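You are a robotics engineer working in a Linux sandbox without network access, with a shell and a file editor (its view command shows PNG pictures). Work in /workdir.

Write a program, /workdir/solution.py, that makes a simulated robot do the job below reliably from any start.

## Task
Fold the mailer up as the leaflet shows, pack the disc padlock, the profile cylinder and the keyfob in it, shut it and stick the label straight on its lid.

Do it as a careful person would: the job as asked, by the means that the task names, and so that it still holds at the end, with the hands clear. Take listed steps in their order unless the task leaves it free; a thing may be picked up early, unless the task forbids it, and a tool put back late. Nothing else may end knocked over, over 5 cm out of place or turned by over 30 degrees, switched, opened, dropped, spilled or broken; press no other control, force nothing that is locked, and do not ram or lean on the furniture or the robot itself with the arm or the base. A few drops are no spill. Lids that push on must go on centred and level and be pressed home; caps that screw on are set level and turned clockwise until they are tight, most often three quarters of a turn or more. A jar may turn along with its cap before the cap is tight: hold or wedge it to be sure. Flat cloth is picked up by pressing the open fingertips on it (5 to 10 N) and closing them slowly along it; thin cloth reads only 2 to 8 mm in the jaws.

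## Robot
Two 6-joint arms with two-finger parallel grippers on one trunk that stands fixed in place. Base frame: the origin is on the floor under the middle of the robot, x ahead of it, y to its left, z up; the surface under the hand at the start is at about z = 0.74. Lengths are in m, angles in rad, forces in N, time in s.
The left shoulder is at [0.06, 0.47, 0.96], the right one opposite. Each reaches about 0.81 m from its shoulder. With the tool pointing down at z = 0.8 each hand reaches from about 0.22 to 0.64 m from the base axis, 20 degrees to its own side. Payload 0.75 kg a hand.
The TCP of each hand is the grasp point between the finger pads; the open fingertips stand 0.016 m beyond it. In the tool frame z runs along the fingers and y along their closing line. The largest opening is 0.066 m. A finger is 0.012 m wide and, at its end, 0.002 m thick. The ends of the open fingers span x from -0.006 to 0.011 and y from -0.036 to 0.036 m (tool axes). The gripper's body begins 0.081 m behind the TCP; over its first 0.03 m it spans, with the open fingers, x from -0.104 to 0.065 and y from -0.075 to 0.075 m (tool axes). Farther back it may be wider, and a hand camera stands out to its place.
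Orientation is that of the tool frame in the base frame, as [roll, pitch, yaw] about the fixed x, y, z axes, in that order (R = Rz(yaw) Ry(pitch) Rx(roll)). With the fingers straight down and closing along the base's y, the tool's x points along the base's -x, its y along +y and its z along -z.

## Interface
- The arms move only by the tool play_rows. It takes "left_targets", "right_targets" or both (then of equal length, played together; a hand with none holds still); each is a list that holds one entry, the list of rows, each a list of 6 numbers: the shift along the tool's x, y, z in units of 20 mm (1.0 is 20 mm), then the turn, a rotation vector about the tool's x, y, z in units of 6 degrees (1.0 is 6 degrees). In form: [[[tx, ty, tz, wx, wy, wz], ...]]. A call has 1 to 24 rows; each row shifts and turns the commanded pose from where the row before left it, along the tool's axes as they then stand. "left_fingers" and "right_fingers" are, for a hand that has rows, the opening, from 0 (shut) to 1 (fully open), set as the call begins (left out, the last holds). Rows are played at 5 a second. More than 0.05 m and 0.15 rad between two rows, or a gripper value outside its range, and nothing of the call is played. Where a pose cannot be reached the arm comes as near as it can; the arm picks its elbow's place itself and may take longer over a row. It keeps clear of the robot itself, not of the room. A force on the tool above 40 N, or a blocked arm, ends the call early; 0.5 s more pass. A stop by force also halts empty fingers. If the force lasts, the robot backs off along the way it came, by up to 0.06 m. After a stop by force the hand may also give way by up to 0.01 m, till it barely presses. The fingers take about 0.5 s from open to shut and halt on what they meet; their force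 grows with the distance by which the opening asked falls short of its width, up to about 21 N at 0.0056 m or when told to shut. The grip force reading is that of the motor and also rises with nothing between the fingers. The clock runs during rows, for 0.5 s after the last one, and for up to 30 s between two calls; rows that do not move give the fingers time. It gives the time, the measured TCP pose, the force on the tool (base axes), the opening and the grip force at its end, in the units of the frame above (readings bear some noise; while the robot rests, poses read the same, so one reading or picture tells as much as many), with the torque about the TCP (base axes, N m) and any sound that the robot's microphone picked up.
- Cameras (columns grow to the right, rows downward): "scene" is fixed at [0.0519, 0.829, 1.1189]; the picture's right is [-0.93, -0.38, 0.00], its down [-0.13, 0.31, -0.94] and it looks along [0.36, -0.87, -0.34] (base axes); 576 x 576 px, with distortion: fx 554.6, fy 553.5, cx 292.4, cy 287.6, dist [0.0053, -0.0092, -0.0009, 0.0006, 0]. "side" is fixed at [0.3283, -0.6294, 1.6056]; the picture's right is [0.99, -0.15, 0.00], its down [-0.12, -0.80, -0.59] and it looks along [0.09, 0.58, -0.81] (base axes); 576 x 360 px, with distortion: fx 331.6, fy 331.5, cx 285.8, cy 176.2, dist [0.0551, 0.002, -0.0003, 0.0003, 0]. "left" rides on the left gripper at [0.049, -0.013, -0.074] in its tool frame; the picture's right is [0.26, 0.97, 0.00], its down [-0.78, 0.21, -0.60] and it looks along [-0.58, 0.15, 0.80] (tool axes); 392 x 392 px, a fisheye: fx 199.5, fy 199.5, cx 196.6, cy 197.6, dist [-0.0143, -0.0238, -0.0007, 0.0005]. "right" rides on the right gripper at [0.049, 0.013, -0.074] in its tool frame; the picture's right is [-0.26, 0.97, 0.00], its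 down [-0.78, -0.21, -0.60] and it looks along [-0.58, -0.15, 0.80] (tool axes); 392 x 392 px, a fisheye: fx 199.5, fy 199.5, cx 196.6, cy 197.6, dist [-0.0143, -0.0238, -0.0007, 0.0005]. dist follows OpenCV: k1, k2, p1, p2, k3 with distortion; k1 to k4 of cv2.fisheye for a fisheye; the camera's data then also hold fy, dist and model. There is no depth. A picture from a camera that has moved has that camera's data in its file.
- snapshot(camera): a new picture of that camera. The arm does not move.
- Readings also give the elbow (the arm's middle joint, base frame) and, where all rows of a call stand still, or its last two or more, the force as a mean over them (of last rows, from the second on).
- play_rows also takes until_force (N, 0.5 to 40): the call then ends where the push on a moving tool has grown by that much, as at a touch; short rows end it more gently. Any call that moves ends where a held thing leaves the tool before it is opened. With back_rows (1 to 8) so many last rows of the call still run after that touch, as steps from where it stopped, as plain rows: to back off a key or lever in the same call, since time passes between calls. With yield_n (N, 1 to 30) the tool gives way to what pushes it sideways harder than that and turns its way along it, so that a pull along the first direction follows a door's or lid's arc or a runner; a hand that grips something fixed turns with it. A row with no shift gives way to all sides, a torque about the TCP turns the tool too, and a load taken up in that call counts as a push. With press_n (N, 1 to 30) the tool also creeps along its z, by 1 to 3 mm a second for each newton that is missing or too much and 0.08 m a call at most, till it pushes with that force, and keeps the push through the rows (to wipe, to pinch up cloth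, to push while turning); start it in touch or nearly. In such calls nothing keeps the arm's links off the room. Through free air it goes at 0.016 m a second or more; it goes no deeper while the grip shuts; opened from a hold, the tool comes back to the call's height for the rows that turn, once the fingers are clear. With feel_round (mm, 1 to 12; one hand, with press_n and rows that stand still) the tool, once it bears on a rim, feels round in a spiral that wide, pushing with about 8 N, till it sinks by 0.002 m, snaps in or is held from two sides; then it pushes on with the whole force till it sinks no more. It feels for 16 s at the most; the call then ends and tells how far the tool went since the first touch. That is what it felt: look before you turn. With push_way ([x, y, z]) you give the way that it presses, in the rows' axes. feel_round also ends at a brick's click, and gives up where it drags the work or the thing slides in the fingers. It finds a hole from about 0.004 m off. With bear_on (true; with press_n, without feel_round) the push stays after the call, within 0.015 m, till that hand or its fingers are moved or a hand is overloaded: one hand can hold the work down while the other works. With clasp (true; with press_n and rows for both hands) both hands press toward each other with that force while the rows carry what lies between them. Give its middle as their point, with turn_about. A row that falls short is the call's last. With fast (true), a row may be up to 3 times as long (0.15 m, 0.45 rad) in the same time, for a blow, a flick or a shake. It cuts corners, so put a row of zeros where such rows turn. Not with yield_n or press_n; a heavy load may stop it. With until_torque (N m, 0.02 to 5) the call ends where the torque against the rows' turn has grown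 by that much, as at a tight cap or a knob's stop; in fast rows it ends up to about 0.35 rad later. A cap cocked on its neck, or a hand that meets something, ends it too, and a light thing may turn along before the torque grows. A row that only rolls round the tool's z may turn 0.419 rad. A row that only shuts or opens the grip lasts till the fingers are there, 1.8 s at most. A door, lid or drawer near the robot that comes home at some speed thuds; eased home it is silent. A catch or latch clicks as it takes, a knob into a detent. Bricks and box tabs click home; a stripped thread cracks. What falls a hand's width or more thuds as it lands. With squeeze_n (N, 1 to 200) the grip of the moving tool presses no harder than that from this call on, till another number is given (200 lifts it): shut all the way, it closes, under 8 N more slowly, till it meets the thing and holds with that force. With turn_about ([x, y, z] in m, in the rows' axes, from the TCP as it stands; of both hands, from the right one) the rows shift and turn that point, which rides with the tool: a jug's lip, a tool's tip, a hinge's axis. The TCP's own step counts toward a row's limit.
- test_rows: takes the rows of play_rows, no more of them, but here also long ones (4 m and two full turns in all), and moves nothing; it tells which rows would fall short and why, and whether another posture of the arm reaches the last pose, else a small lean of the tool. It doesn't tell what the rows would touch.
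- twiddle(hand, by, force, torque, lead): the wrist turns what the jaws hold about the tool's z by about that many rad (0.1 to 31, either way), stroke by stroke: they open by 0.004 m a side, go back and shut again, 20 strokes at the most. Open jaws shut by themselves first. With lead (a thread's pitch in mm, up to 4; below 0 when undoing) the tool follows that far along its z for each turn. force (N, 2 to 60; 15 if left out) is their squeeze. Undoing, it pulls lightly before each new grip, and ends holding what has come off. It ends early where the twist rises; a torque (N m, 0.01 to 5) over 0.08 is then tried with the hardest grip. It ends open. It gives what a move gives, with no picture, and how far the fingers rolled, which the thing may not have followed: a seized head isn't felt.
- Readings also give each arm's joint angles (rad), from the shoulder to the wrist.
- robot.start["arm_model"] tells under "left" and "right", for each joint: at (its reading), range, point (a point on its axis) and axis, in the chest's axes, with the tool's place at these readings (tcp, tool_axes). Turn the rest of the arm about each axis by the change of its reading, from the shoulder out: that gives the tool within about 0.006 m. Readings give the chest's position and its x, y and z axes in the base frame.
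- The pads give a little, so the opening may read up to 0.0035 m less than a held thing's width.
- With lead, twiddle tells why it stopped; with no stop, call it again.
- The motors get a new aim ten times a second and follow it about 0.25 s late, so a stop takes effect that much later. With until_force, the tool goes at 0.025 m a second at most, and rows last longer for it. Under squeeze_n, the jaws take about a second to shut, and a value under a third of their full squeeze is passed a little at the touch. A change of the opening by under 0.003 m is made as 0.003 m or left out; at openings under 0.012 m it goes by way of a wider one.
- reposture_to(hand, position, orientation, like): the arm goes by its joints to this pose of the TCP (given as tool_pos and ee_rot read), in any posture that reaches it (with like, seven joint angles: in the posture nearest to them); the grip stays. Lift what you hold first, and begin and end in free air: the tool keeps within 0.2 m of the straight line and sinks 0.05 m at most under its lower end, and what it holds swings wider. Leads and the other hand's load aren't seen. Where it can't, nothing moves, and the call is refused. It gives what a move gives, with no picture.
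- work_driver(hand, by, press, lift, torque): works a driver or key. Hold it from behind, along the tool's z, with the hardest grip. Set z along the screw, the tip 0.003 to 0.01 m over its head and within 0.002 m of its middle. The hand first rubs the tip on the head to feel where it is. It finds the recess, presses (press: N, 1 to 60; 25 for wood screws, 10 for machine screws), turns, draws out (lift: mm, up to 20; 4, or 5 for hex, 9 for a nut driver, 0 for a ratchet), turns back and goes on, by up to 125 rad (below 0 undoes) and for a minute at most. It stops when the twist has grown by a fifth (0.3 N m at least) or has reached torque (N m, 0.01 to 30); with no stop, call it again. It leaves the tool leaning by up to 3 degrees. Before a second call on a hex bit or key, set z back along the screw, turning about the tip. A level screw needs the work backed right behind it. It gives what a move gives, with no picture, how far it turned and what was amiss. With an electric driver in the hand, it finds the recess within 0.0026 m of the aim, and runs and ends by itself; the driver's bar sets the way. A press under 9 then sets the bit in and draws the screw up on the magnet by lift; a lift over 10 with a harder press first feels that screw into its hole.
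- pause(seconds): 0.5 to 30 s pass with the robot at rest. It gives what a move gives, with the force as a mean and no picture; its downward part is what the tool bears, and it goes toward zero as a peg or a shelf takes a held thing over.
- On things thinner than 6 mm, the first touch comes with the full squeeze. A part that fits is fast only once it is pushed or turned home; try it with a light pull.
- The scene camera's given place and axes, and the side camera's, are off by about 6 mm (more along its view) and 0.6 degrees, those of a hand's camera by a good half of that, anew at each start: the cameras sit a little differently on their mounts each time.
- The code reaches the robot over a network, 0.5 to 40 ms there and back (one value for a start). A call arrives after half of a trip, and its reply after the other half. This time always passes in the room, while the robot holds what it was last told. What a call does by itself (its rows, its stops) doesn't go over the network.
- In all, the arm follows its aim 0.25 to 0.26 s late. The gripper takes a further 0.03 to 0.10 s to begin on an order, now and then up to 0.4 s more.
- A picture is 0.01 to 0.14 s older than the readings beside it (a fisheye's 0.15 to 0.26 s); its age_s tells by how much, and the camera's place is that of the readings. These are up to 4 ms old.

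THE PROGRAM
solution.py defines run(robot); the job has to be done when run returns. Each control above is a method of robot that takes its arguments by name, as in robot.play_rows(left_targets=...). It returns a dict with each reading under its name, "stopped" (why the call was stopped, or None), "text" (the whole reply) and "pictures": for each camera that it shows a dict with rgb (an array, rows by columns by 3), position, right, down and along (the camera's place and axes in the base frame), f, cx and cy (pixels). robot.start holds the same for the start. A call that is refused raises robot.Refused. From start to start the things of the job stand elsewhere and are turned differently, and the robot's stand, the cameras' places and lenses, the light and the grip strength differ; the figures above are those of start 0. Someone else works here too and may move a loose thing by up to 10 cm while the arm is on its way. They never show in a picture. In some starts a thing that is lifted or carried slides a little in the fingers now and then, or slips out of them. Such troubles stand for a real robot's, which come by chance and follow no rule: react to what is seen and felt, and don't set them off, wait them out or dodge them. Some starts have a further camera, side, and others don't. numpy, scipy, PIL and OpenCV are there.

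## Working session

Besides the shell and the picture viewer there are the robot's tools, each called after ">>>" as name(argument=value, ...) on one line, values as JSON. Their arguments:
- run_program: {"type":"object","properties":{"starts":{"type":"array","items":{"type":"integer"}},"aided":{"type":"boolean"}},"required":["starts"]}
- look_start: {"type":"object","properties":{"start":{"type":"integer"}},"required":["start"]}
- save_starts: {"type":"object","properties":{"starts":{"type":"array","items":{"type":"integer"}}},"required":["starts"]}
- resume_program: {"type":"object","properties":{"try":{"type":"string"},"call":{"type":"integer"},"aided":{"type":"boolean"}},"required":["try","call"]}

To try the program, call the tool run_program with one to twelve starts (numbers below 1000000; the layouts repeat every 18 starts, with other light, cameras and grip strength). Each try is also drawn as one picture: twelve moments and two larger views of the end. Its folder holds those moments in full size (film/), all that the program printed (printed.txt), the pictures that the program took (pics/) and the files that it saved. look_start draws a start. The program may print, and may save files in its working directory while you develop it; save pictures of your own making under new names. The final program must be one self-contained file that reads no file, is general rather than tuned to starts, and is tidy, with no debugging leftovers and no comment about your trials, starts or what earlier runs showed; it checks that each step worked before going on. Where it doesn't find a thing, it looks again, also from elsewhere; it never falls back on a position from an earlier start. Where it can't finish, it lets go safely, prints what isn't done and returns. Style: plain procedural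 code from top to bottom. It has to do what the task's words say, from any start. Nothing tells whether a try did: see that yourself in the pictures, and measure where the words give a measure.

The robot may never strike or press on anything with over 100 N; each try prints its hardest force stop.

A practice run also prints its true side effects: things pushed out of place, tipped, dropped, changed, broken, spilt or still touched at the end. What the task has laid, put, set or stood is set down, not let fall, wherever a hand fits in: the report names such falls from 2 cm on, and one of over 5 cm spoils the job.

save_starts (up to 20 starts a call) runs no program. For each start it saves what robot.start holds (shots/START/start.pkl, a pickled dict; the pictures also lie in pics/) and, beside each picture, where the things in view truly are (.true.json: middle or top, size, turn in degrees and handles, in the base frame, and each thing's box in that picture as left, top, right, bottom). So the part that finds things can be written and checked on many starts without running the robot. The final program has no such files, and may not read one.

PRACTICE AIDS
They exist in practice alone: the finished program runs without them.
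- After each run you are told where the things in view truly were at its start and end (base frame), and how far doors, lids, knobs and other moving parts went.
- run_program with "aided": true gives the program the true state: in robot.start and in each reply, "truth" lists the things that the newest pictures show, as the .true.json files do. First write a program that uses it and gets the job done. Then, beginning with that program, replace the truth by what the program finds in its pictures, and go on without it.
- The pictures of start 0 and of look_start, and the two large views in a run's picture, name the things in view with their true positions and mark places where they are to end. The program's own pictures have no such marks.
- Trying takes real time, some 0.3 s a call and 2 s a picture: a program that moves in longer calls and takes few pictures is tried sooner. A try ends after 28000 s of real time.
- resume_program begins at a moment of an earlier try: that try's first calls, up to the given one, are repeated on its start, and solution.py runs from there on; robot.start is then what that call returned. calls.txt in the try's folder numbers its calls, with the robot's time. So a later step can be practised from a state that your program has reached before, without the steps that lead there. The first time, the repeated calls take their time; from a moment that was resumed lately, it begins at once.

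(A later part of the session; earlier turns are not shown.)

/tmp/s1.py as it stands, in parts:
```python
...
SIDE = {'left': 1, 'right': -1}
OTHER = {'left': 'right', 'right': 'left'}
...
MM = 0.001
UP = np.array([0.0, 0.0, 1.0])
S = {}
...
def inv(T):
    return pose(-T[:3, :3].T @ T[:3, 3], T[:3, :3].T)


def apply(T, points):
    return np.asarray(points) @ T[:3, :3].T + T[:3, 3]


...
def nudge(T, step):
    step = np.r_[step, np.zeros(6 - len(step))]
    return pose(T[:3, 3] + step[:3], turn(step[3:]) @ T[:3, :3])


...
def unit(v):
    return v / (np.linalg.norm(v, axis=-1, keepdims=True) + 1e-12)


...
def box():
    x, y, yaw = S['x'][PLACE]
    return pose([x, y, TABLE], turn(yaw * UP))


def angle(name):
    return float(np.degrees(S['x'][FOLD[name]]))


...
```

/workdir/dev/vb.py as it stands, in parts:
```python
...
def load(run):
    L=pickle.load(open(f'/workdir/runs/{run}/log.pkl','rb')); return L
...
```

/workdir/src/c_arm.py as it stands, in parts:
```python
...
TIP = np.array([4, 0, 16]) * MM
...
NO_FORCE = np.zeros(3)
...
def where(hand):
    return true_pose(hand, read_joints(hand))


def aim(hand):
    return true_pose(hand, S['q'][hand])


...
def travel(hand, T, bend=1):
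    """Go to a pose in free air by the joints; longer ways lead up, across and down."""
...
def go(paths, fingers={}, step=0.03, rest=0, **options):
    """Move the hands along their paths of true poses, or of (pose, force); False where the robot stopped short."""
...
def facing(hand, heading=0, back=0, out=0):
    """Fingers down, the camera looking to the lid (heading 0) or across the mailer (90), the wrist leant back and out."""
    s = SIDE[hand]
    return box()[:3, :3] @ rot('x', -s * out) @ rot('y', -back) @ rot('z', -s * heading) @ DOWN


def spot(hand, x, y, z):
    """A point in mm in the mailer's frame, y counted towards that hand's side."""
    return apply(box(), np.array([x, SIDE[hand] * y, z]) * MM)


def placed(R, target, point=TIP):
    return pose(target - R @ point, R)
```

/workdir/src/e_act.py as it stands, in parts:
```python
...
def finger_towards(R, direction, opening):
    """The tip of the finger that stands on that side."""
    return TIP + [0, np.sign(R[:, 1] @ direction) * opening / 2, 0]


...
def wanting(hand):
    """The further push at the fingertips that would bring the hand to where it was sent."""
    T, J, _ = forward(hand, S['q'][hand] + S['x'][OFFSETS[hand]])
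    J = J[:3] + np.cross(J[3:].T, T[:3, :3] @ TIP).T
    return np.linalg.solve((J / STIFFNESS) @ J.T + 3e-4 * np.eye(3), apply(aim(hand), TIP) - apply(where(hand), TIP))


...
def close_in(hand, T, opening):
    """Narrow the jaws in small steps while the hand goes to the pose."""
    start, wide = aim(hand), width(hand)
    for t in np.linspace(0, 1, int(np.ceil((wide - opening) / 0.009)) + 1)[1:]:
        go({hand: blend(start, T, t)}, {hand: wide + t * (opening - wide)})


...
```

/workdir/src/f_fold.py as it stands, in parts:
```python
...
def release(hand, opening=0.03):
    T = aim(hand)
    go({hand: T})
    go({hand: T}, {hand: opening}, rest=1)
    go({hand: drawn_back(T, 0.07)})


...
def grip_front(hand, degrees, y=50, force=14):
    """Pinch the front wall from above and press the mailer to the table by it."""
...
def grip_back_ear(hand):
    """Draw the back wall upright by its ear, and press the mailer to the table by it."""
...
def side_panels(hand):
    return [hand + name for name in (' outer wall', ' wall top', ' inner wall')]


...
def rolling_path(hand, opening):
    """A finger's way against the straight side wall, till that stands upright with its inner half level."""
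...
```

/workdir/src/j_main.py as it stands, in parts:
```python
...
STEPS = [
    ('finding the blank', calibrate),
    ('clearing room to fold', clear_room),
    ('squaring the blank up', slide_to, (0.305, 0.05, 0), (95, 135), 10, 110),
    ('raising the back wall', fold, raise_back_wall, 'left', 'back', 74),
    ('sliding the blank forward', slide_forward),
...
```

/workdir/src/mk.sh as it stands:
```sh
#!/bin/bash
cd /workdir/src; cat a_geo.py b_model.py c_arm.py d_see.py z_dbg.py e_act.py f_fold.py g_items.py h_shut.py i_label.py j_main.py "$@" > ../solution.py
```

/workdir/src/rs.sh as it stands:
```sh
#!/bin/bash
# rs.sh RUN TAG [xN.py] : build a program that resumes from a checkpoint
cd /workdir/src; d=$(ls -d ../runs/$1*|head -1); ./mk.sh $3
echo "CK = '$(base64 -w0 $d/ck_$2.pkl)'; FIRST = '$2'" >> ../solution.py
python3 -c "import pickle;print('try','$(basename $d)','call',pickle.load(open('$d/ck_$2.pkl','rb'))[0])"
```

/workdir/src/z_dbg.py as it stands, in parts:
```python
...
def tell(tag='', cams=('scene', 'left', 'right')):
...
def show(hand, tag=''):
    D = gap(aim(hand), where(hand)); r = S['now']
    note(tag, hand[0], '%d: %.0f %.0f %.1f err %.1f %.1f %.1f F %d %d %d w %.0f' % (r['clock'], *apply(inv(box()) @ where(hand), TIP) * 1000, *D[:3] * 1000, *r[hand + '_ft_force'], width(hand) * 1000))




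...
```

```bash
cd /workdir/runs; for r in 058_start3 059_start3 060_start3 061_start3 062_start3; do echo "== $r"; awk '/step 11/,/step 14/' $r/notes.txt | grep -v share | cut -c1-170 | head -24; done
```

```text
== 058_start3
  757 == step 11 locking the left side
  781 TRUE level (18 -62 11 tilt 0) back=92 front=89 LOW=29 LWT=22 LIW=74 LFE=93 LW=3 RBE=117 RFE=91
  783    ! 783.9 stopped in row 5 (left hand): the force on the tool passed its limit at 46 N (the readings are from after the stop); the commanded pose is now the measur
  788  l 788: -27 100 29.9 err 0.8 0.3 7.9 F 2 -2 0 w 0
  798  l 798: -27 102 25.7 err 1.1 2.3 7.7 F -2 3 -3 w 0
  808  l 808: -26 101 33.5 err 2.2 0.6 7.5 F 0 1 -6 w 0
  829 folds {'left outer wall': 70, 'left wall top': 60, 'left inner wall': 70} -10.0
  831 folds {'left outer wall': 70, 'left wall top': 60, 'left inner wall': 70} -39.0
  837 folds {'left outer wall': 70, 'left wall top': 60, 'left inner wall': 70} 2.0
  844 est left outer wall back=83 front=87 lid=2 LOW=80 LWT=81 LIW=100 LBE=89 LFE=85 LW=2 RBE=91 RFE=90
  844 TRUE     (-2 4 0 tilt 0) back=85 front=87 LIW=63 RBE=94 RFE=91
  867 TRUE level (-4 4 -1 tilt 0) back=92 front=86 LOW=36 LWT=18 LIW=103 LBE=92 LFE=85 RBE=89 RFE=91
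  869    ! 869.9 stopped in row 5 (left hand): the force on the tool passed its limit at 53 N (the readings are from after the stop); the commanded pose is now the measur
  873    ! 873.4 stopped in row 1 (left hand): the force on the tool passed its limit at 54 N (the readings are from after the stop); the commanded pose is now the measur
  874    ! 874.5 stopped in row 2 (left hand): the force on the tool passed its limit at 47 N (the readings are from after the stop); the commanded pose is now the measur
  875    ! 875.6 stopped in row 4 (left hand): the force on the tool passed its limit at 46 N (the readings are from after the stop); the commanded pose is now the measur
  875  l 875: -20 77 63.1 err 0.0 0.0 0.0 F 3 -2 1 w 2
  885  l 885: -9 84 50.7 err 21.7 -9.1 32.5 F 9 -4 11 w 2
  896  l 896: -18 93 38.1 err 11.3 -3.0 12.0 F 8 -6 -6 w 2
  918 folds {'left outer wall': 70, 'left wall top': 60, 'left inner wall': 70} -16.0
  920 folds {'left outer wall': 70, 'left wall top': 60, 'left inner wall': 70} 1.0
  928 est left outer wall back=84 front=87 lid=3 LOW=81 LWT=82 LIW=100 LBE=88 LFE=85 RBE=91 RFE=90
  928 TRUE     (-3 4 0 tilt 0) back=86 front=87 LWT=10 LIW=62 RBE=94 RFE=91
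  952 TRUE level (-5 3 -1 tilt 0) back=88 front=86 LOW=36 LWT=18 LIW=103 LBE=92 LFE=81 RBE=89 RFE=91
== 059_start3
  756 == step 11 x
  777 TRUE (27, 10, array([-28., 220.,  44.])) (-3 1 1 tilt 0) back=89 front=87 LOW=36 LWT=4 LIW=9 RBE=90 RFE=93
  777 TRUE (33, 12, array([-28., 209.,  59.])) (-3 1 1 tilt 0) back=89 front=87 LOW=41 LWT=4 LIW=9 RBE=90 RFE=93
  778 TRUE (40, 15, array([-28., 198.,  72.])) (-3 1 1 tilt 0) back=89 front=87 LOW=47 LWT=4 LIW=9 RBE=90 RFE=93
  779 TRUE (46, 18, array([-28., 184.,  83.])) (-3 1 1 tilt 0) back=89 front=87 LOW=53 LWT=4 LIW=9 LFE=93 RBE=90 RFE=93
  779 TRUE (52, 20, array([-28., 169.,  93.])) (-3 1 1 tilt 0) back=89 front=86 LOW=59 LWT=5 LIW=10 LFE=93 RBE=90 RFE=93
  780 TRUE (55, 27, array([-28., 156.,  98.])) (-3 -4 2 tilt 1) back=90 front=87 LOW=60 LWT=6 LIW=12 LFE=93 RBE=93 RFE=93
  781 TRUE (58, 33, array([-28., 142., 101.])) (0 -15 4 tilt 2) back=91 front=88 LOW=59 LWT=7 LIW=13 LFE=93 RBE=98 RFE=93
  782 TRUE (61, 40, array([-28., 131., 102.])) (2 -23 6 tilt 3) back=92 front=87 LOW=58 LWT=8 LIW=14 RBE=101 RFE=93
  782 TRUE (64, 47, array([-28., 121., 102.])) (5 -30 8 tilt 3) back=92 front=86 LOW=58 LWT=8 LIW=15 LW=-2 RBE=104 RFE=93
  783 TRUE (67, 53, array([-28., 111., 101.])) (8 -38 9 tilt 2) back=92 front=87 LOW=57 LWT=9 LIW=16 LW=-2 RBE=107 RFE=93
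  784 TRUE (70, 60, array([-28., 102.,  99.])) (11 -44 10 tilt 2) back=92 front=86 LOW=55 LWT=10 LIW=18 RBE=109 RFE=93
  785 TRUE (74, 66, array([-28.,  93.,  96.])) (14 -50 10 tilt 0) back=91 front=88 LOW=54 LWT=12 LIW=20 RBE=112 RFE=93
  793 end
== 060_start3
  756 == step 11 locking the left side
  777  l 777: -47 235 37.0 err -0.8 -0.9 -0.9 F -5 2 4 w 48
  777  r 777: -63 -24 48.9 err -0.2 0.8 0.9 F 1 2 22 w 2
  778  l 778: -44 226 50.7 err 0.8 -0.3 -1.4 F 0 0 -5 w 48
  778  r 778: -63 -24 48.9 err -0.2 0.8 0.9 F -2 -1 21 w 2
  778  l 778: -42 216 65.2 err 2.0 1.1 0.1 F 0 1 -6 w 48
  778  r 778: -63 -24 48.9 err -0.1 0.8 0.9 F 1 4 21 w 2
  779  l 779: -42 201 77.1 err 0.9 -1.4 0.8 F -1 0 -5 w 48
  779  r 779: -64 -24 48.9 err -0.2 0.8 0.9 F -2 0 20 w 2
  780  l 780: -42 188 85.0 err 0.1 -0.6 -0.6 F 0 0 -6 w 48
  780  r 780: -63 -24 48.9 err 0.1 0.8 0.9 F 1 5 20 w 2
  781  l 781: -42 176 90.9 err -0.7 -0.1 0.1 F -5 3 1 w 48
  781  r 781: -63 -24 48.9 err 0.1 0.8 0.9 F 0 4 19 w 2
  781  l 781: -41 163 94.3 err -0.8 0.4 0.2 F -5 4 0 w 48
  781  r 781: -63 -24 48.9 err 0.1 0.7 0.9 F -3 1 20 w 2
  782  l 782: -39 154 97.1 err -0.9 1.5 1.4 F -6 4 0 w 48
  782  r 782: -63 -24 48.9 err 0.1 0.7 0.9 F 2 7 20 w 2
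  783  l 783: -37 144 97.4 err 0.6 0.9 1.4 F -5 4 0 w 48
  783  r 783: -63 -24 48.9 err -0.0 0.6 0.9 F 1 3 21 w 2
  783  l 783: -36 135 94.6 err -0.6 1.0 -0.7 F -5 4 1 w 48
  783  r 783: -63 -24 48.9 err -0.0 0.6 0.9 F 0 1 21 w 2
  784  l 784: -34 127 94.0 err 0.5 0.9 0.5 F -5 5 2 w 48
  784  r 784: -63 -24 48.9 err -0.0 0.6 0.9 F 2 3 21 w 2
  785  l 785: -32 118 91.6 err 0.7 0.7 0.6 F -6 6 2 w 48
== 061_start3
  733 == step 11 lifting the left side
  782 folds {'left outer wall': 40} 0.0
  790 folds {'left outer wall': 40} -7.0
  790 est left outer wall 103/117 back=78 front=87 LOW=45 LWT=6 LIW=12 LBE=88 LFE=92 LW=7 RBE=92 RFE=93
  790 TRUE     (-2 4 0 tilt 0) front=87 LOW=37 LWT=4 LIW=9 LFE=93 LW=4 RFE=93
  790 == step 12 locking the left side
  825 TRUE astride (-3 2 0 tilt 0) back=79 front=90 LOW=90 LWT=58 LIW=79 LBE=94 LFE=93 RBE=94 RFE=93
  830  l 830: -28 101 20.7 err 0.4 1.2 -1.3 F 2 -2 -10 w 8
  839  l 839: -33 104 8.3 err -4.5 3.1 -9.7 F 2 -2 -18 w 8
  845    ! 845.3 stopped in row 2 (left hand): the force on the tool passed its limit at 40 N (the readings are from after the stop); the commanded pose is now the measur
  848  l 848: -26 108 22.0 err 1.6 7.7 -4.0 F 1 2 -15 w 9
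  870 folds {'left outer wall': 48, 'left wall top': 36, 'left inner wall': 62} 0.0
  878 folds {'left outer wall': 90, 'left wall top': 80, 'left inner wall': 100} 9.0
  878 est left outer wall 130/166 back=81 front=87 lid=3 LOW=51 LWT=31 LIW=74 LBE=90 LFE=90 LW=5 RBE=92 RFE=92
  878 TRUE     (-2 3 0 tilt 0) front=87 LOW=52 LWT=34 LIW=72 LFE=90 LW=4 RFE=93
  908    ! 908.4 stopped in row 4 (left hand): the force on the tool passed its limit at 40 N (the readings are from after the stop); the commanded pose is now the measur
  921 folds {'left outer wall': 90, 'left wall top': 80, 'left inner wall': 100} 84.0
  929 folds {'left outer wall': 90, 'left wall top': 80, 'left inner wall': 100} -29.4
  929 est left outer wall 61/157 back=83 front=87 LOW=99 LWT=82 LIW=100 LBE=94 LFE=90 LW=5 RBE=92 RFE=89
  929 TRUE     (-1 3 0 tilt 0) front=87 LOW=52 LWT=32 LIW=72 LFE=90 LW=5 RFE=93
  952    ! 952.5 stopped in row 2 (left hand): the force on the tool passed its limit at 40 N (the readings are from after the stop); the commanded pose is now the measur
  965 folds {'left outer wall': 90, 'left wall top': 80, 'left inner wall': 100} 22.0
  973 folds {'left outer wall': 90, 'left wall top': 80, 'left inner wall': 100} -51.8
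  973 est left outer wall 45/130 back=83 front=87 LOW=103 LWT=83 LIW=100 LBE=94 LFE=90 LW=5 RBE=92 RFE=89
== 062_start3
  756 == step 11 locking the left side
  791 TRUE high (-3 0 0 tilt 0) back=75 front=90 LOW=90 LWT=46 LIW=65 LBE=97 LFE=95 LW=4 RBE=94 RFE=93
  807 TRUE pulled (-3 0 0 tilt 0) back=92 front=87 LOW=90 LWT=49 LIW=63 LBE=92 LFE=93 RBE=90 RFE=93
  808 TRUE astride (-3 0 0 tilt 0) back=92 front=86 LOW=87 LWT=66 LIW=73 LBE=92 LFE=91 RBE=90 RFE=93
  814  l 814: -28 99 20.8 err -0.1 -0.8 -1.2 F 3 -5 -8 w 8
  817 0 l 817: -28 100 16.1 err 0.6 0.4 -0.6 F 0 1 10 w 9
  819 0 l 819: -28 100 10.7 err -0.1 0.3 -2.0 F 1 0 8 w 9
  819 0 l 819: -29 100 5.9 err -0.4 0.3 -2.8 F 0 -1 9 w 9
  820 0 l 820: -29 100 2.5 err -0.7 0.4 -2.2 F 1 -1 12 w 9
  825  l 825: -29 101 21.4 err -1.1 0.7 -4.6 F 2 -3 -10 w 8
  827 0 l 827: -30 102 11.6 err -1.2 0.5 -5.7 F 1 -2 7 w 9
  828 0 l 828: -30 101 11.5 err -1.2 0.5 -1.9 F 0 0 9 w 9
  829 0 l 829: -30 102 8.6 err -0.7 0.7 -0.8 F 3 -1 11 w 9
  831 0 l 831: -31 102 3.7 err -1.4 0.8 -1.7 F 0 -1 7 w 9
  835  l 835: -31 102 14.6 err -3.3 1.4 -4.4 F 1 -1 -9 w 8
  838 0 l 838: -34 102 7.2 err -2.1 0.1 -3.3 F 0 -1 7 w 9
  839 0 l 839: -34 102 4.3 err -2.8 0.3 -2.2 F 0 -1 8 w 9
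  863 est left outer wall 182/195 back=84 front=87 LOW=57 LWT=25 LIW=80 LBE=95 LFE=93 RBE=87 RFE=91
  863 TRUE     (-1 3 0 tilt 0) front=87 LOW=52 LWT=38 LIW=72 LFE=89 LW=-4 RFE=93
  893 TRUE high (0 -1 -2 tilt 0) back=90 front=90 lid=2 LOW=89 LWT=97 LBE=135 LFE=93 LW=-4 RBE=89 RFE=93
  911 TRUE pulled (2 -1 -1 tilt 0) back=91 front=86 LOW=90 LWT=97 LBE=137 LFE=93 RBE=89 RFE=93
  912    ! 912.1 stopped in row 3 (left hand): the force on the tool passed its limit at 51 N (the readings are from after the stop); the commanded pose is now the measur
  932 est left outer wall 132/160 back=84 front=87 LOW=56 LWT=25 LIW=55 LBE=96 LFE=92 LW=-3 RBE=88 RFE=93
  932 TRUE     (-2 4 0 tilt 0) front=87 LOW=52 LWT=55 LIW=27 LFE=93 LW=-4 RFE=93
```

```bash
cd /workdir/src; python3 - <<'E'
import json,glob
f=sorted(glob.glob('../shots/3/*.true.json')+glob.glob('../shots/3/pics/*.true.json'))[0]
d=json.load(open(f))
for x in (d if isinstance(d,list) else d.get('things',d)):
    if 'mailer' in x['name'] and ('left' in x['name'] or x['name']=='mailer'): print(x)
E
cat > x21.py <<'E'


def lock_side(hand):
    T = placed(facing(hand, 180, 0, 0), spot(hand, -28, 100, 15))
    close_in(hand, T, 0.028); tell('near')
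    go({hand: [T, nudge(T, UP * 0.003), nudge(T, UP * 0.007)]}, {hand: 0}, rest=5)
    show(hand); tell('squeezed')
    T = where(hand)
    go({hand: T}, {hand: 0}, rest=2, squeeze_n=4)
    go({hand: (nudge(T, -UP * 0.006), -UP * 6)}, rest=1); show(hand); tell('dragged')
    for w in (0.012, 0.016, 0.02, 0.03):
        go({hand: (nudge(T, -UP * 0.006), NO_FORCE)}, {hand: w}, rest=2, squeeze_n=200); show(hand); tell('open')
    go({hand: placed(facing(hand, 180, 0, 0), spot(hand, -28, 100, 90))}); tell('up')
    T = placed(facing(hand, 90, 0, 0), spot(hand, -5, 96, 72))
    travel(hand, nudge(T, UP * 0.02)); go({hand: nudge(T, UP * 0.008)}, {hand: 0.05})
    for f in (0, 8, 16, 24):
        go({hand: (T, -UP * f)}, step=0.004, rest=1); show(hand, S['clicks']); tell('pressed')
    go({hand: [T, nudge(T, UP * 0.08)]})
STEPS[11] = ('x', roll_side, 'left'); LAST = 12
E
./rs.sh 058_start3 11 x21.py
```

```text
{'name': 'mailer', 'centre': [0.271, 0.135, 0.741], 'size': [0.206, 0.123, 0.003], 'yaw': -105.0, 'tilt': 0, 'foot_top_z': [0.74, 0.743], 'box': [9, -13, 161, 103]}
{'name': 'mailer left inner wall', 'centre': [0.324, 0.339, 0.741], 'handles': [[0.33, 0.363, 0.741]], 'moves': 'turns', 'axis': [0.97, -0.25, 0.0], 'pivot': [0.316, 0.307, 0.741], 'now': 0.0, 'shut_open': [90.0, 0.0], 'box': [153, 19, 236, 93]}
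try 058_start3 call 540
```

>>> resume_program(try="058_start3", call=540, aided=true)

```text
start 3: the program ran to its end; ended at 844 s after 110 calls; force stops 2, the hardest at 54 N; side effects: none; picture: runs/064_start3/film.png
truly, at the start (base frame, m): mailer middle [0.271, 0.135, 0.741], turned -105.0 degrees; disc padlock middle [0.439, 0.44, 0.749], turned 42.0 degrees; mailer inside top [0.275, 0.134, 0.743], turned -105.0 degrees; profile cylinder middle [0.481, 0.286, 0.748], turned 109.0 degrees; keyfob middle [0.601, 0.202, 0.748], turned 162.0 degrees; label middle [0.533, -0.281, 0.815], turned -101.0 degrees; mailer right back ear middle [0.33, -0.012, 0.741], turned to 0.0 degrees (shut 90.0, open 0.0); mailer right outer wall middle [0.237, 0.003, 0.741], turned to 0.0 degrees (shut 90.0, open 0.0); mailer right wall top middle [0.227, -0.033, 0.741], turned to 0.0 degrees (shut 90.0, open 0.0); mailer right inner wall middle [0.218, -0.068, 0.741], turned to 0.0 degrees (shut 90.0, open 0.0); mailer back wall middle [0.363, 0.111, 0.741], turned to -0.0 degrees (shut 90.0, open 0.0); mailer right front ear middle [0.148, 0.036, 0.741], turned to -0.0 degrees (shut 90.0, open 0.0); mailer right lid wing middle [0.425, -0.026, 0.741], turned to 0.0 degrees (shut 90.0, open 0.0); mailer left inner wall middle [0.324, 0.339, 0.741], turned to 0.0 degrees (shut 90.0, open 0.0); mailer front wall middle [0.179, 0.159, 0.741], turned to 0.0 degrees (shut 90.0, open 0.0); mailer lid middle [0.454, 0.088, 0.741], turned to -0.0 degrees (shut 90.0, open 0.0)
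truly, at the end (base frame, m): mailer middle [0.392, 0.092, 0.741], turned -89.0 degrees; disc padlock middle [0.456, 0.482, 0.749], turned -90.0 degrees; mailer inside top [0.396, 0.092, 0.743], turned -89.0 degrees; profile cylinder middle [0.339, 0.521, 0.748], turned 0.0 degrees; keyfob middle [0.533, 0.54, 0.748], turned 0.0 degrees; label middle [0.533, -0.281, 0.815], turned -101.0 degrees; mailer tuck flap middle [0.474, 0.093, 0.957], turned to -1.5 degrees (shut 90.0, open 0.0); mailer left lid wing middle [0.465, 0.21, 0.868], turned to -4.4 degrees (shut 90.0, open 0.0); mailer right lid wing middle [0.467, -0.024, 0.869], turned to 0.1 degrees (shut 90.0, open 0.0); mailer lid middle [0.465, 0.093, 0.868], turned to 0.6 degrees (shut 90.0, open 0.0); mailer left inner wall middle [0.39, 0.207, 0.814], turned to 67.1 degrees (shut 90.0, open 0.0); mailer left wall top middle [0.389, 0.237, 0.797], turned to 36.9 degrees (shut 90.0, open 0.0); mailer left back ear middle [0.427, 0.192, 0.776], turned to 89.4 degrees (shut 90.0, open 0.0); mailer left front ear middle [0.354, 0.191, 0.775], turned to 89.7 degrees (shut 90.0, open 0.0); mailer right back ear middle [0.431, -0.008, 0.776], turned to 89.3 degrees (shut 90.0, open 0.0); mailer right front ear middle [0.357, -0.007, 0.775], turned to 93.3 degrees (shut 90.0, open 0.0)
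truly, parts that move: mailer right back ear turns from 90 (shut) to 0 (open) degrees: 0 at the start, 0 to 94.2 on the way, 89.3 at the end; mailer right outer wall turns from 90 (shut) to 0 (open) degrees: 0 at the start, 0 to 1.2 on the way, 0.3 at the end; mailer right wall top turns from 90 (shut) to 0 (open) degrees: 0 at the start, 0 to 0.3 on the way, 0.3 at the end; mailer right inner wall turns from 90 (shut) to 0 (open) degrees: 0 at the start, 0 to 0.8 on the way, 0.8 at the end; mailer back wall turns from 90 (shut) to 0 (open) degrees: -0 at the start, -0 to 91.7 on the way, 84.3 at the end; mailer right front ear turns from 90 (shut) to 0 (open) degrees: -0 at the start, -0 to 93.4 on the way, 93.3 at the end; mailer right lid wing turns from 90 (shut) to 0 (open) degrees: 0 at the start, 0 to 0.1 on the way, 0.1 at the end; mailer left inner wall turns from 90 (shut) to 0 (open) degrees: 0 at the start, 0 to 115.4 on the way, 67.1 at the end
Stopped at x: the way of the left arm is blocked. Not done: x, lifting the right side, locking the right side, packing the profile cylinder, packing the keyfob, packing the disc padlock, folding the right wing, folding the left wing, shutting the lid, sticking the label on.
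time 843.5 retries []
```

```bash
cd /workdir/runs; cat 064_start3/notes.txt | cut -c1-200; python3 - <<'E'
import pickle
for e in pickle.load(open('064_start3/log.pkl','rb')):
    if e[0]=='truth': print(e[3], {k:round(float(v),1) for k,v in e[1].items() if 'left' in k and 'wing' not in k or k in('back','front')})
E
```

```text
  756 == step 11 x
  791 TRUE high (-3 -1 0 tilt 0) back=75 front=90 LOW=90 LWT=46 LIW=65 LBE=96 LFE=94 LW=4 RBE=94 RFE=93
  807 TRUE pulled (-4 0 0 tilt 0) back=91 front=87 LOW=90 LWT=49 LIW=64 LBE=92 LFE=93 RBE=91 RFE=93
  809 TRUE astride (-4 0 0 tilt 0) back=91 front=86 LOW=87 LWT=64 LIW=76 LBE=92 LFE=91 RBE=90 RFE=93
  812 TRUE near (-4 -1 0 tilt 0) back=92 front=87 LOW=89 LWT=66 LIW=102 LBE=91 LFE=90 RBE=90 RFE=93
  814  l 814: -29 100 19.9 err -0.9 -0.2 -2.1 F 4 -5 -9 w 8
  814 TRUE squeezed (-5 1 0 tilt 1) back=94 front=86 LOW=90 LWT=66 LIW=114 LBE=90 LFE=90 RBE=90 RFE=93
  817  l 817: -29 100 13.1 err -0.1 0.6 -0.8 F 2 -1 7 w 9
  817 TRUE dragged (-5 1 0 tilt 0) back=93 front=87 LOW=90 LWT=66 LIW=114 LBE=90 LFE=90 RBE=90 RFE=93
  818  l 818: -31 102 9.4 err -2.5 1.6 -4.5 F 0 -1 1 w 12
  818 TRUE open (-5 1 -1 tilt 0) back=91 front=85 LOW=90 LWT=64 LIW=115 LBE=90 LFE=90 RBE=90 RFE=93
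  819  l 819: -31 101 9.4 err -2.3 0.6 -4.5 F 0 0 0 w 16
  819 TRUE open (-5 1 -1 tilt 0) back=91 front=85 LOW=90 LWT=63 LIW=114 LBE=90 LFE=90 RBE=90 RFE=93
  821  l 821: -31 101 9.4 err -2.3 0.5 -4.5 F -1 0 1 w 20
  821 TRUE open (-5 1 -1 tilt 0) back=91 front=85 LOW=90 LWT=63 LIW=112 LBE=90 LFE=90 RBE=90 RFE=93
  822  l 822: -31 100 9.4 err -2.4 0.4 -4.5 F -1 0 1 w 30
  822 TRUE open (-5 1 -1 tilt 0) back=91 front=85 LOW=90 LWT=61 LIW=110 LBE=90 LFE=90 RBE=90 RFE=93
  823 TRUE up (-5 2 -1 tilt 0) back=93 front=87 LOW=52 LWT=37 LIW=67 LFE=90 LW=-4 RBE=89 RFE=93
  830    ! 830.0 stopped (left hand): the force on the tool passed its limit at 40 N (the readings are from after the stop); the commanded pose is now the measured one ['stopped (left hand): the force
  835    ! 835.3 stopped (left hand): the force on the tool passed its limit at 54 N (the readings are from after the stop); the commanded pose is now the measured one ['stopped (left hand): the force
  843 end
791.2 {'left wall top': 46.4, 'left inner wall': 65.3, 'left front ear': 94.4, 'front': 89.6, 'left outer wall': 90.5, 'left back ear': 96.3, 'back': 74.8}
807.7 {'left inner wall': 63.7, 'left wall top': 49.3, 'left front ear': 92.9, 'left outer wall': 90.1, 'left back ear': 92.4, 'back': 90.6, 'front': 86.7}
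809.0 {'left front ear': 90.9, 'left inner wall': 76.2, 'left outer wall': 86.8, 'left wall top': 63.8, 'left back ear': 92.4, 'front': 86.3, 'back': 90.6}
812.3 {'left front ear': 90.4, 'left outer wall': 89.4, 'left inner wall': 101.7, 'left wall top': 66.5, 'left back ear': 91.4, 'back': 91.6, 'front': 86.8}
814.6 {'left front ear': 89.7, 'left outer wall': 90.1, 'left inner wall': 114.1, 'left wall top': 65.8, 'left back ear': 89.7, 'back': 94.5, 'front': 86.2}
817.1 {'left front ear': 89.7, 'left outer wall': 90.2, 'left inner wall': 114.2, 'left wall top': 65.7, 'left back ear': 89.7, 'back': 92.7, 'front': 86.8}
818.7 {'left front ear': 89.8, 'left outer wall': 90.2, 'left inner wall': 115.4, 'left wall top': 64.3, 'left back ear': 89.8, 'back': 90.9, 'front': 84.9}
819.9 {'left front ear': 89.8, 'left outer wall': 90.1, 'left inner wall': 113.5, 'left wall top': 63.4, 'left back ear': 89.8, 'back': 90.9, 'front': 84.9}
821.0 {'left front ear': 89.8, 'left outer wall': 89.9, 'left inner wall': 112.1, 'left wall top': 62.8, 'left back ear': 89.8, 'back': 90.9, 'front': 84.9}
822.4 {'left front ear': 89.8, 'left outer wall': 89.7, 'left inner wall': 109.5, 'left wall top': 61.1, 'left back ear': 89.8, 'back': 90.9, 'front': 84.9}
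823.6 {'left inner wall': 67.3, 'left front ear': 89.7, 'left wall top': 36.9, 'left outer wall': 51.7, 'back': 92.8, 'front': 87.0}
```

```bash
cd /workdir/src; cat > x22.py <<'E'


def push_through(hand, path, limit=14):
    other, push, brace = OTHER[hand], NO_FORCE, NO_FORCE
    held, down = aim(other), S['force'][other] * UP
    for k, T in enumerate(path):
        if not go({hand: (T, push), other: (held, down + (brace - 0.7 * push) * [1, 1, 0])}):
            return False
        if k % 2 == 0: tell(str((k, np.round(push, 1), np.round(apply(inv(box()) @ where(hand), TIP) * 1000))), ('scene', 'left'))
        push, brace = (unit(f) * min(limit, np.linalg.norm(f)) for f in (push + 0.7 * wanting(hand), brace + 0.7 * wanting(other) * [1, 1, 0]))
    return True


def lock_side(hand):
    T = placed(facing(hand, 180, 0, 0), spot(hand, -28, 100, 15))
    close_in(hand, T, 0.028); tell('near')
    go({hand: [T, nudge(T, UP * 0.003), nudge(T, UP * 0.007)]}, {hand: 0}, rest=5)
    show(hand); tell('squeezed')
    T = where(hand)
    go({hand: T}, {hand: 0}, rest=2, squeeze_n=4)
    go({hand: (nudge(T, -UP * 0.006), -UP * 6)}, rest=1); show(hand, S['clicks']); tell('dragged')
    for w in (0.012, 0.02, 0.03):
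        go({hand: (nudge(T, -UP * 0.006), NO_FORCE)}, {hand: w}, rest=2, squeeze_n=200); show(hand); tell('open')
    go({hand: placed(facing(hand, 180, 0, 0), spot(hand, -28, 100, 90))}); tell('up')
STEPS[11] = ('x', roll_side, 'left'); LAST = 12
E
./rs.sh 058_start15 11 x22.py
```

```text
try 058_start15 call 516
```

>>> resume_program(try="058_start15", call=516, aided=true)

```text
start 15: the program ran to its end; ended at 809 s after 119 calls; force stops 0; side effects: none; picture: runs/065_start15/film.png
truly, at the start (base frame, m): mailer middle [0.323, 0.012, 0.741], turned -58.0 degrees; disc padlock middle [0.505, 0.297, 0.749], turned 32.0 degrees; mailer inside top [0.326, 0.014, 0.743], turned -58.0 degrees; profile cylinder middle [0.255, 0.37, 0.748], turned -112.0 degrees; keyfob middle [0.628, 0.254, 0.748], turned 68.0 degrees; label middle [0.419, -0.285, 0.815], turned -121.0 degrees; mailer right outer wall middle [0.395, -0.105, 0.741], turned to 0.0 degrees (shut 90.0, open 0.0); mailer right front ear middle [0.31, -0.146, 0.741], turned to -0.0 degrees (shut 90.0, open 0.0); mailer right wall top middle [0.414, -0.136, 0.741], turned to 0.0 degrees (shut 90.0, open 0.0); mailer front wall middle [0.242, -0.037, 0.741], turned to 0.0 degrees (shut 90.0, open 0.0); mailer right back ear middle [0.469, -0.047, 0.741], turned to 0.0 degrees (shut 90.0, open 0.0); mailer back wall middle [0.404, 0.062, 0.741], turned to -0.0 degrees (shut 90.0, open 0.0); mailer right inner wall middle [0.433, -0.167, 0.741], turned to 0.0 degrees (shut 90.0, open 0.0); mailer left lid wing middle [0.423, 0.211, 0.741], turned to 0.0 degrees (shut 90.0, open 0.0); mailer left outer wall middle [0.251, 0.129, 0.741], turned to 0.0 degrees (shut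 90.0, open 0.0); mailer right lid wing middle [0.545, 0.011, 0.741], turned to 0.0 degrees (shut 90.0, open 0.0)
truly, at the end (base frame, m): mailer middle [0.386, 0.098, 0.741], turned -94.0 degrees; disc padlock middle [0.522, 0.441, 0.749], turned -92.0 degrees; mailer inside top [0.39, 0.097, 0.743], turned -94.0 degrees; profile cylinder middle [0.322, 0.52, 0.748], turned -180.0 degrees; keyfob middle [0.441, 0.52, 0.748], turned -180.0 degrees; label middle [0.419, -0.285, 0.815], turned -121.0 degrees; mailer tuck flap middle [0.439, 0.094, 0.958], turned to 0.0 degrees (shut 90.0, open 0.0); mailer left lid wing middle [0.45, 0.21, 0.869], turned to 4.3 degrees (shut 90.0, open 0.0); mailer right lid wing middle [0.435, -0.023, 0.869], turned to 0.1 degrees (shut 90.0, open 0.0); mailer lid middle [0.444, 0.094, 0.868], turned to 1.5 degrees (shut 90.0, open 0.0); mailer left wall top middle [0.393, 0.198, 0.809], turned to 74.3 degrees (shut 90.0, open 0.0); mailer left inner wall middle [0.393, 0.194, 0.777], turned to 104.9 degrees (shut 90.0, open 0.0); mailer left front ear middle [0.358, 0.2, 0.775], turned to 89.6 degrees (shut 90.0, open 0.0); mailer left outer wall middle [0.394, 0.201, 0.775], turned to 89.8 degrees (shut 90.0, open 0.0); mailer left back ear middle [0.427, 0.195, 0.773], turned to 89.6 degrees (shut 90.0, open 0.0); mailer right front ear middle [0.344, 0.0, 0.775], turned to 89.4 degrees (shut 90.0, open 0.0)
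truly, parts that move: mailer right outer wall turns from 90 (shut) to 0 (open) degrees: 0 at the start, -3 to 1.4 on the way, 0.1 at the end; mailer right front ear turns from 90 (shut) to 0 (open) degrees: -0 at the start, -24.6 to 159.8 on the way, 89.4 at the end; mailer right wall top turns from 90 (shut) to 0 (open) degrees: 0 at the start, -0.3 to 2 on the way, -0.2 at the end; mailer front wall turns from 90 (shut) to 0 (open) degrees: 0 at the start, 0 to 90.7 on the way, 87.5 at the end; mailer right back ear turns from 90 (shut) to 0 (open) degrees: 0 at the start, -18.6 to 161.6 on the way, 90.2 at the end; mailer back wall turns from 90 (shut) to 0 (open) degrees: -0 at the start, -0 to 91.2 on the way, 91.1 at the end; mailer right inner wall turns from 90 (shut) to 0 (open) degrees: 0 at the start, 0 to 1.1 on the way, 0.9 at the end; mailer left lid wing turns from 90 (shut) to 0 (open) degrees: 0 at the start, -26.6 to 50 on the way, 4.3 at the end
Stopped at x: it did not work. Not done: x, lifting the right side, locking the right side, packing the profile cylinder, packing the keyfob, packing the disc padlock, folding the right wing, folding the left wing, shutting the lid, sticking the label on.
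time 809.2 retries []
```

```bash
cd /workdir/runs; cat 065_start15/notes.txt | cut -c1-200
```

```text
  728 == step 11 x
  749 TRUE (0, array([0., 0., 0.]), array([-46., 236.,  37.])) (1 0 0 tilt 0) back=76 front=88 LOW=37 LWT=5 LIW=10 LFE=91 RBE=92 RFE=90
  751 TRUE (2, array([ 0.2, -0.1, -0.3]), array([-44., 215.,  65.])) (1 -1 0 tilt 0) back=76 front=89 LOW=47 LWT=5 LIW=10 LBE=92 LFE=91 RBE=92 RFE=90
  752 TRUE (4, array([-0.1,  0.1,  0.4]), array([-41., 189.,  86.])) (1 -1 0 tilt 0) back=76 front=89 LOW=59 LWT=6 LIW=11 LBE=92 LFE=91 RBE=92 RFE=90
  754 TRUE (6, array([-0.3, -0.2,  0.2]), array([-40., 163.,  94.])) (1 -1 0 tilt 0) back=76 front=90 LOW=69 LWT=8 LIW=13 LBE=92 LFE=91 RBE=92 RFE=90
  756 TRUE (8, array([-0.2, -0.1,  0.4]), array([-37., 144.,  96.])) (1 -1 0 tilt 0) back=77 front=90 LOW=76 LWT=9 LIW=14 LBE=92 LFE=91 LW=4 RBE=92 RFE=90
  757 TRUE (10, array([-0.3, -0.2,  0.4]), array([-34., 126.,  94.])) (1 -1 0 tilt 0) back=77 front=90 LOW=86 LWT=9 LIW=14 LBE=92 LFE=91 LW=4 RBE=92 RFE=90
  758 TRUE (12, array([-0.3, -0.5, -0.4]), array([-30., 111.,  88.])) (1 -1 0 tilt 0) back=77 front=90 LOW=90 LWT=20 LIW=23 LBE=92 LFE=91 LW=4 RBE=92 RFE=90
  760 TRUE (14, array([-0.3, -1.5, -1. ]), array([-27.,  95.,  80.])) (1 -1 0 tilt 0) back=77 front=91 LOW=90 LWT=50 LIW=23 LBE=96 LFE=91 LW=4 RBE=92 RFE=90
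  762 TRUE (16, array([-0.3, -1.1, -1.9]), array([-28.,  84.,  71.])) (1 -1 0 tilt 0) back=77 front=91 LOW=90 LWT=62 LIW=29 LBE=99 LFE=91 LW=4 RBE=92 RFE=90
  763 TRUE high (1 -1 0 tilt 0) back=77 front=90 LOW=90 LWT=51 LIW=59 LBE=97 LFE=91 LW=4 RBE=92 RFE=90
  780 TRUE pulled (1 -1 0 tilt 0) back=89 front=88 LOW=90 LWT=54 LIW=57 LBE=93 LFE=91 RBE=90 RFE=90
  781 TRUE astride (1 -1 0 tilt 0) back=89 front=88 LOW=89 LWT=76 LIW=61 LBE=93 LFE=91 RBE=90 RFE=90
  784 TRUE near (2 -2 0 tilt 0) back=91 front=88 LOW=89 LWT=90 LIW=74 LBE=90 LFE=90 RBE=90 RFE=90
  787  l 787: -28 101 19.1 err -0.1 0.6 -2.9 F 4 -4 -9 w 8
  787 TRUE squeezed (1 -1 0 tilt 1) back=93 front=87 LOW=90 LWT=70 LIW=110 LBE=90 LFE=90 RBE=90 RFE=89
  790 0 l 790: -28 101 11.1 err 0.1 0.2 -2.0 F 0 0 6 w 9
  790 TRUE dragged (1 -1 0 tilt 0) back=92 front=88 LOW=90 LWT=74 LIW=106 LBE=90 LFE=90 RBE=90 RFE=89
  791  l 791: -29 101 8.8 err -1.0 0.8 -4.2 F -1 0 0 w 12
  791 TRUE open (1 -1 0 tilt 0) back=92 front=88 LOW=90 LWT=74 LIW=105 LBE=90 LFE=90 RBE=90 RFE=89
  793  l 793: -29 101 8.9 err -0.9 0.7 -4.1 F -1 0 0 w 20
  793 TRUE open (1 -1 0 tilt 0) back=92 front=88 LOW=90 LWT=74 LIW=105 LBE=90 LFE=90 RBE=90 RFE=89
  794  l 794: -29 101 9.0 err -0.8 0.6 -4.0 F -2 1 0 w 30
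  794 TRUE open (1 -1 0 tilt 0) back=92 front=88 LOW=90 LWT=74 LIW=105 LBE=90 LFE=90 RBE=90 RFE=89
  795 TRUE up (1 -1 0 tilt 0) back=92 front=86 LOW=90 LWT=74 LIW=105 LFE=90 LW=4 RBE=90 RFE=89
  809 end
```

```bash
cd /workdir/src; cat > x23.py <<'E'


def roll_side(hand):
    holder, (outer, top, inner), outward = OTHER[hand], side_panels(hand), SIDE[hand] * box()[:3, 1]
    if not grip_front(holder, 88, 33, 18):
        return False
    R, S['clicks'] = facing(hand, 180, 0, 0), 0
    path = rolling_path(hand, 0.048)
    ready = nudge(path[0], outward * 0.006)
    travel(hand, nudge(ready, UP * 0.08 + outward * 0.02))
    go({hand: ready}, {hand: 0.048})
    at = lambda z, w: placed(R, spot(hand, -28, 106, z), finger_towards(R, outward, w))
    if push_through(hand, path + path[-1:]) and go({hand: at(58, 0.048), holder: (aim(holder), -UP * 14)}, {hand: 0.048}, step=0.008):
        tell('high')
        if angle(holder + ' outer wall') < 80:
            release(holder)
            grip_back_ear(holder)
        tell('pulled')
        close_in(hand, at(65, 0.015), 0.015); show(hand); tell('narrow')
        for z in (62, 58, 54, 50, 46):
            go({hand: (at(z, 0.017), -UP * 6)}, rest=1); show(hand); tell(z)
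        go({hand: at(40, 0.024)}, {hand: 0.024}); tell('wide')
        lock_side(hand)


def lock_side(hand):
    T = placed(facing(hand, 180, 0, 0), spot(hand, -28, 100, 15))
    go({hand: T}, {hand: 0.028}); show(hand); tell('near')
    go({hand: [T, nudge(T, UP * 0.003), nudge(T, UP * 0.007)]}, {hand: 0}, rest=5)
    show(hand); tell('squeezed')
    T = where(hand)
    go({hand: T}, {hand: 0}, rest=2, squeeze_n=6)
    for d in (4, 8, 12):
        go({hand: (nudge(T, -UP * d * MM), -UP * 8)}, rest=1); show(hand, S['clicks']); tell('dragged')
    for w in (0.02, 0.03):
        go({hand: (nudge(T, -UP * 0.006), NO_FORCE)}, {hand: w}, rest=2, squeeze_n=200); show(hand); tell('open')
    go({hand: placed(facing(hand, 180, 0, 0), spot(hand, -28, 100, 90))}); tell('up')
    T = placed(facing(hand, 90, 0, 0), spot(hand, -10, 97, 71))
    go({hand: nudge(T, UP * 0.02)}); go({hand: nudge(T, UP * 0.008)}, {hand: 0.05})
    for f in (0, 8, 16, 24):
        go({hand: (T, -UP * f)}, step=0.004, rest=1); show(hand, S['clicks']); tell('pressed')
    go({hand: [T, nudge(T, UP * 0.08)]})
STEPS[11] = ('x', roll_side, 'left'); LAST = 12
E
./rs.sh 058_start3 11 x23.py; cat fake.py
```

```text
try 058_start3 call 540
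"""Offline dry run: perfect arms, no vision.  usage: fake.py START"""
import sys, pickle, numpy as np
from scipy.spatial.transform import Rotation
sys.path.insert(0,'/workdir/dev'); import util
G={}; exec(compile(open('/workdir/solution.py').read(),'solution.py','exec'),G); S=G['S']
k=int(sys.argv[1]); start=pickle.load(open(f'/workdir/shots/{k}/start.pkl','rb')); th=util.truth(k); start['truth']=list(th.values())
class R:
    class Refused(Exception): pass
    def __init__(s): s.start=start; s.now=dict(start); s.now['clock']=0; s.calls=0; s.sq=200
    def out(s):
        s.calls+=1
        for h in G['HANDS']:
            q=S['q'][h]; T=G['forward'](h,q)[0]
            s.now[h+'_tool_pos']=T[:3,3]; s.now[h+'_ee_rot']=Rotation.from_matrix(T[:3,:3]).as_euler('xyz'); s.now[h+'_joint angles']=np.insert(q,2,0)
        s.now.update(stopped=None,text='click click' if s.sq==6 else ''); return dict(s.now)
    def play_rows(s,**a):
        s.sq=a.get('squeeze_n',s.sq)
        for h in G['HANDS']:
            if h+'_fingers' in a: s.now[h+'_gripper_width']=max(0.002,a[h+'_fingers']*0.066)
            for n,(w,_,_) in G['ITEMS'].items():
                if h=='left' and a.get('left_fingers')==0 and n in S.get('items',{}) and S['items'][n] and np.linalg.norm(G['apply'](G['aim'](h),G['TIP'])-[*S['items'][n][:2],0.745])<0.015: s.now['left_gripper_width']=w
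        s.now['clock']=round(s.now['clock']+0.5+0.2*len(a.get('left_targets',a.get('right_targets'))[0]),1); return s.out()
    def reposture_to(s,hand,position,orientation,like):
        T=G['pose'](position,Rotation.from_euler('xyz',orientation).as_matrix())
        S['q'][hand]=G['inverse'](hand,T,np.delete(like,2))[0]; return s.out()
    def pause(s,seconds): s.now['clock']+=seconds; return s.out()
    def snapshot(s,camera): return dict(s.now,truth=start["truth"])
G['FAKE']=True
G['picture_of']=lambda hand:{'hand':hand,'fits':dict.fromkeys(G['NAMES'],np.ones(9))}
G['fit_mount']=lambda *a:None
G['fit_mailer']=lambda *a,**k:1.0
G['search_mailer']=lambda *a:S['x'].__setitem__(G['PLACE'],G['true_place'](start['truth']))
G['search_folds']=G['dump']=G['tell']=G['show']=G['check']=lambda *a,**k:None
L=G['CACHE']['feeder']=G['pose'](th['label']['centre'],G['rot']('z',th['label']['yaw']+90))
G['search_label']=lambda *a:L
G['fit_label']=lambda p,T,*a:T
def find(n,p,centre,half):
    if half<0.1: return (1,*centre,0)
    return (1,*(S['items'].get(n) or (*th[n]['centre'][:2],np.radians(th[n]['yaw']+90*(n[0]=='d')))))
G['find_item']=find
if sys.argv[2:]: G['LAST']=int(sys.argv[2])
r=R(); G['run'](r); print('calls',r.calls,'time',r.now['clock'])
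```

>>> resume_program(try="058_start3", call=540, aided=true)

```text
start 3: the program ran to its end; ended at 853 s after 144 calls; force stops 0; side effects: none; picture: runs/066_start3/film.png
truly, at the start (base frame, m): mailer middle [0.271, 0.135, 0.741], turned -105.0 degrees; disc padlock middle [0.439, 0.44, 0.749], turned 42.0 degrees; mailer inside top [0.275, 0.134, 0.743], turned -105.0 degrees; profile cylinder middle [0.481, 0.286, 0.748], turned 109.0 degrees; keyfob middle [0.601, 0.202, 0.748], turned 162.0 degrees; label middle [0.533, -0.281, 0.815], turned -101.0 degrees; mailer right back ear middle [0.33, -0.012, 0.741], turned to 0.0 degrees (shut 90.0, open 0.0); mailer right outer wall middle [0.237, 0.003, 0.741], turned to 0.0 degrees (shut 90.0, open 0.0); mailer right wall top middle [0.227, -0.033, 0.741], turned to 0.0 degrees (shut 90.0, open 0.0); mailer right inner wall middle [0.218, -0.068, 0.741], turned to 0.0 degrees (shut 90.0, open 0.0); mailer back wall middle [0.363, 0.111, 0.741], turned to -0.0 degrees (shut 90.0, open 0.0); mailer right front ear middle [0.148, 0.036, 0.741], turned to -0.0 degrees (shut 90.0, open 0.0); mailer right lid wing middle [0.425, -0.026, 0.741], turned to 0.0 degrees (shut 90.0, open 0.0); mailer left inner wall middle [0.324, 0.339, 0.741], turned to 0.0 degrees (shut 90.0, open 0.0); mailer front wall middle [0.179, 0.159, 0.741], turned to 0.0 degrees (shut 90.0, open 0.0); mailer lid middle [0.454, 0.088, 0.741], turned to -0.0 degrees (shut 90.0, open 0.0)
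truly, at the end (base frame, m): mailer middle [0.393, 0.089, 0.741], turned -89.0 degrees; disc padlock middle [0.456, 0.482, 0.749], turned -90.0 degrees; mailer inside top [0.397, 0.089, 0.743], turned -89.0 degrees; profile cylinder middle [0.339, 0.521, 0.748], turned 0.0 degrees; keyfob middle [0.533, 0.54, 0.748], turned 0.0 degrees; label middle [0.533, -0.281, 0.815], turned -101.0 degrees; mailer tuck flap middle [0.481, 0.091, 0.957], turned to -0.0 degrees (shut 90.0, open 0.0); mailer left lid wing middle [0.469, 0.208, 0.868], turned to -4.1 degrees (shut 90.0, open 0.0); mailer right lid wing middle [0.472, -0.026, 0.868], turned to 0.1 degrees (shut 90.0, open 0.0); mailer lid middle [0.47, 0.091, 0.868], turned to -1.3 degrees (shut 90.0, open 0.0); mailer left inner wall middle [0.391, 0.205, 0.812], turned to 65.5 degrees (shut 90.0, open 0.0); mailer left wall top middle [0.39, 0.236, 0.796], turned to 42.0 degrees (shut 90.0, open 0.0); mailer left front ear middle [0.355, 0.189, 0.775], turned to 89.2 degrees (shut 90.0, open 0.0); mailer left back ear middle [0.429, 0.19, 0.776], turned to 89.4 degrees (shut 90.0, open 0.0); mailer left outer wall middle [0.391, 0.214, 0.767], turned to 49.6 degrees (shut 90.0, open 0.0); mailer right back ear middle [0.433, -0.01, 0.776], turned to 89.9 degrees (shut 90.0, open 0.0)
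truly, parts that move: mailer right back ear turns from 90 (shut) to 0 (open) degrees: 0 at the start, 0 to 94.2 on the way, 89.9 at the end; mailer right outer wall turns from 90 (shut) to 0 (open) degrees: 0 at the start, 0 to 0.7 on the way, 0.1 at the end; mailer right wall top turns from 90 (shut) to 0 (open) degrees: 0 at the start, 0 to 0.3 on the way, 0.3 at the end; mailer right inner wall turns from 90 (shut) to 0 (open) degrees: 0 at the start, 0 to 0.8 on the way, 0.8 at the end; mailer back wall turns from 90 (shut) to 0 (open) degrees: -0 at the start, -0 to 90.4 on the way, 84 at the end; mailer right front ear turns from 90 (shut) to 0 (open) degrees: -0 at the start, -0 to 93.4 on the way, 93.2 at the end; mailer right lid wing turns from 90 (shut) to 0 (open) degrees: 0 at the start, 0 to 0.1 on the way, 0.1 at the end; mailer left inner wall turns from 90 (shut) to 0 (open) degrees: 0 at the start, 0 to 111.9 on the way, 65.5 at the end
Stopped at x: it did not work. Not done: x, lifting the right side, locking the right side, packing the profile cylinder, packing the keyfob, packing the disc padlock, folding the right wing, folding the left wing, shutting the lid, sticking the label on.
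time 852.5 retries []
```

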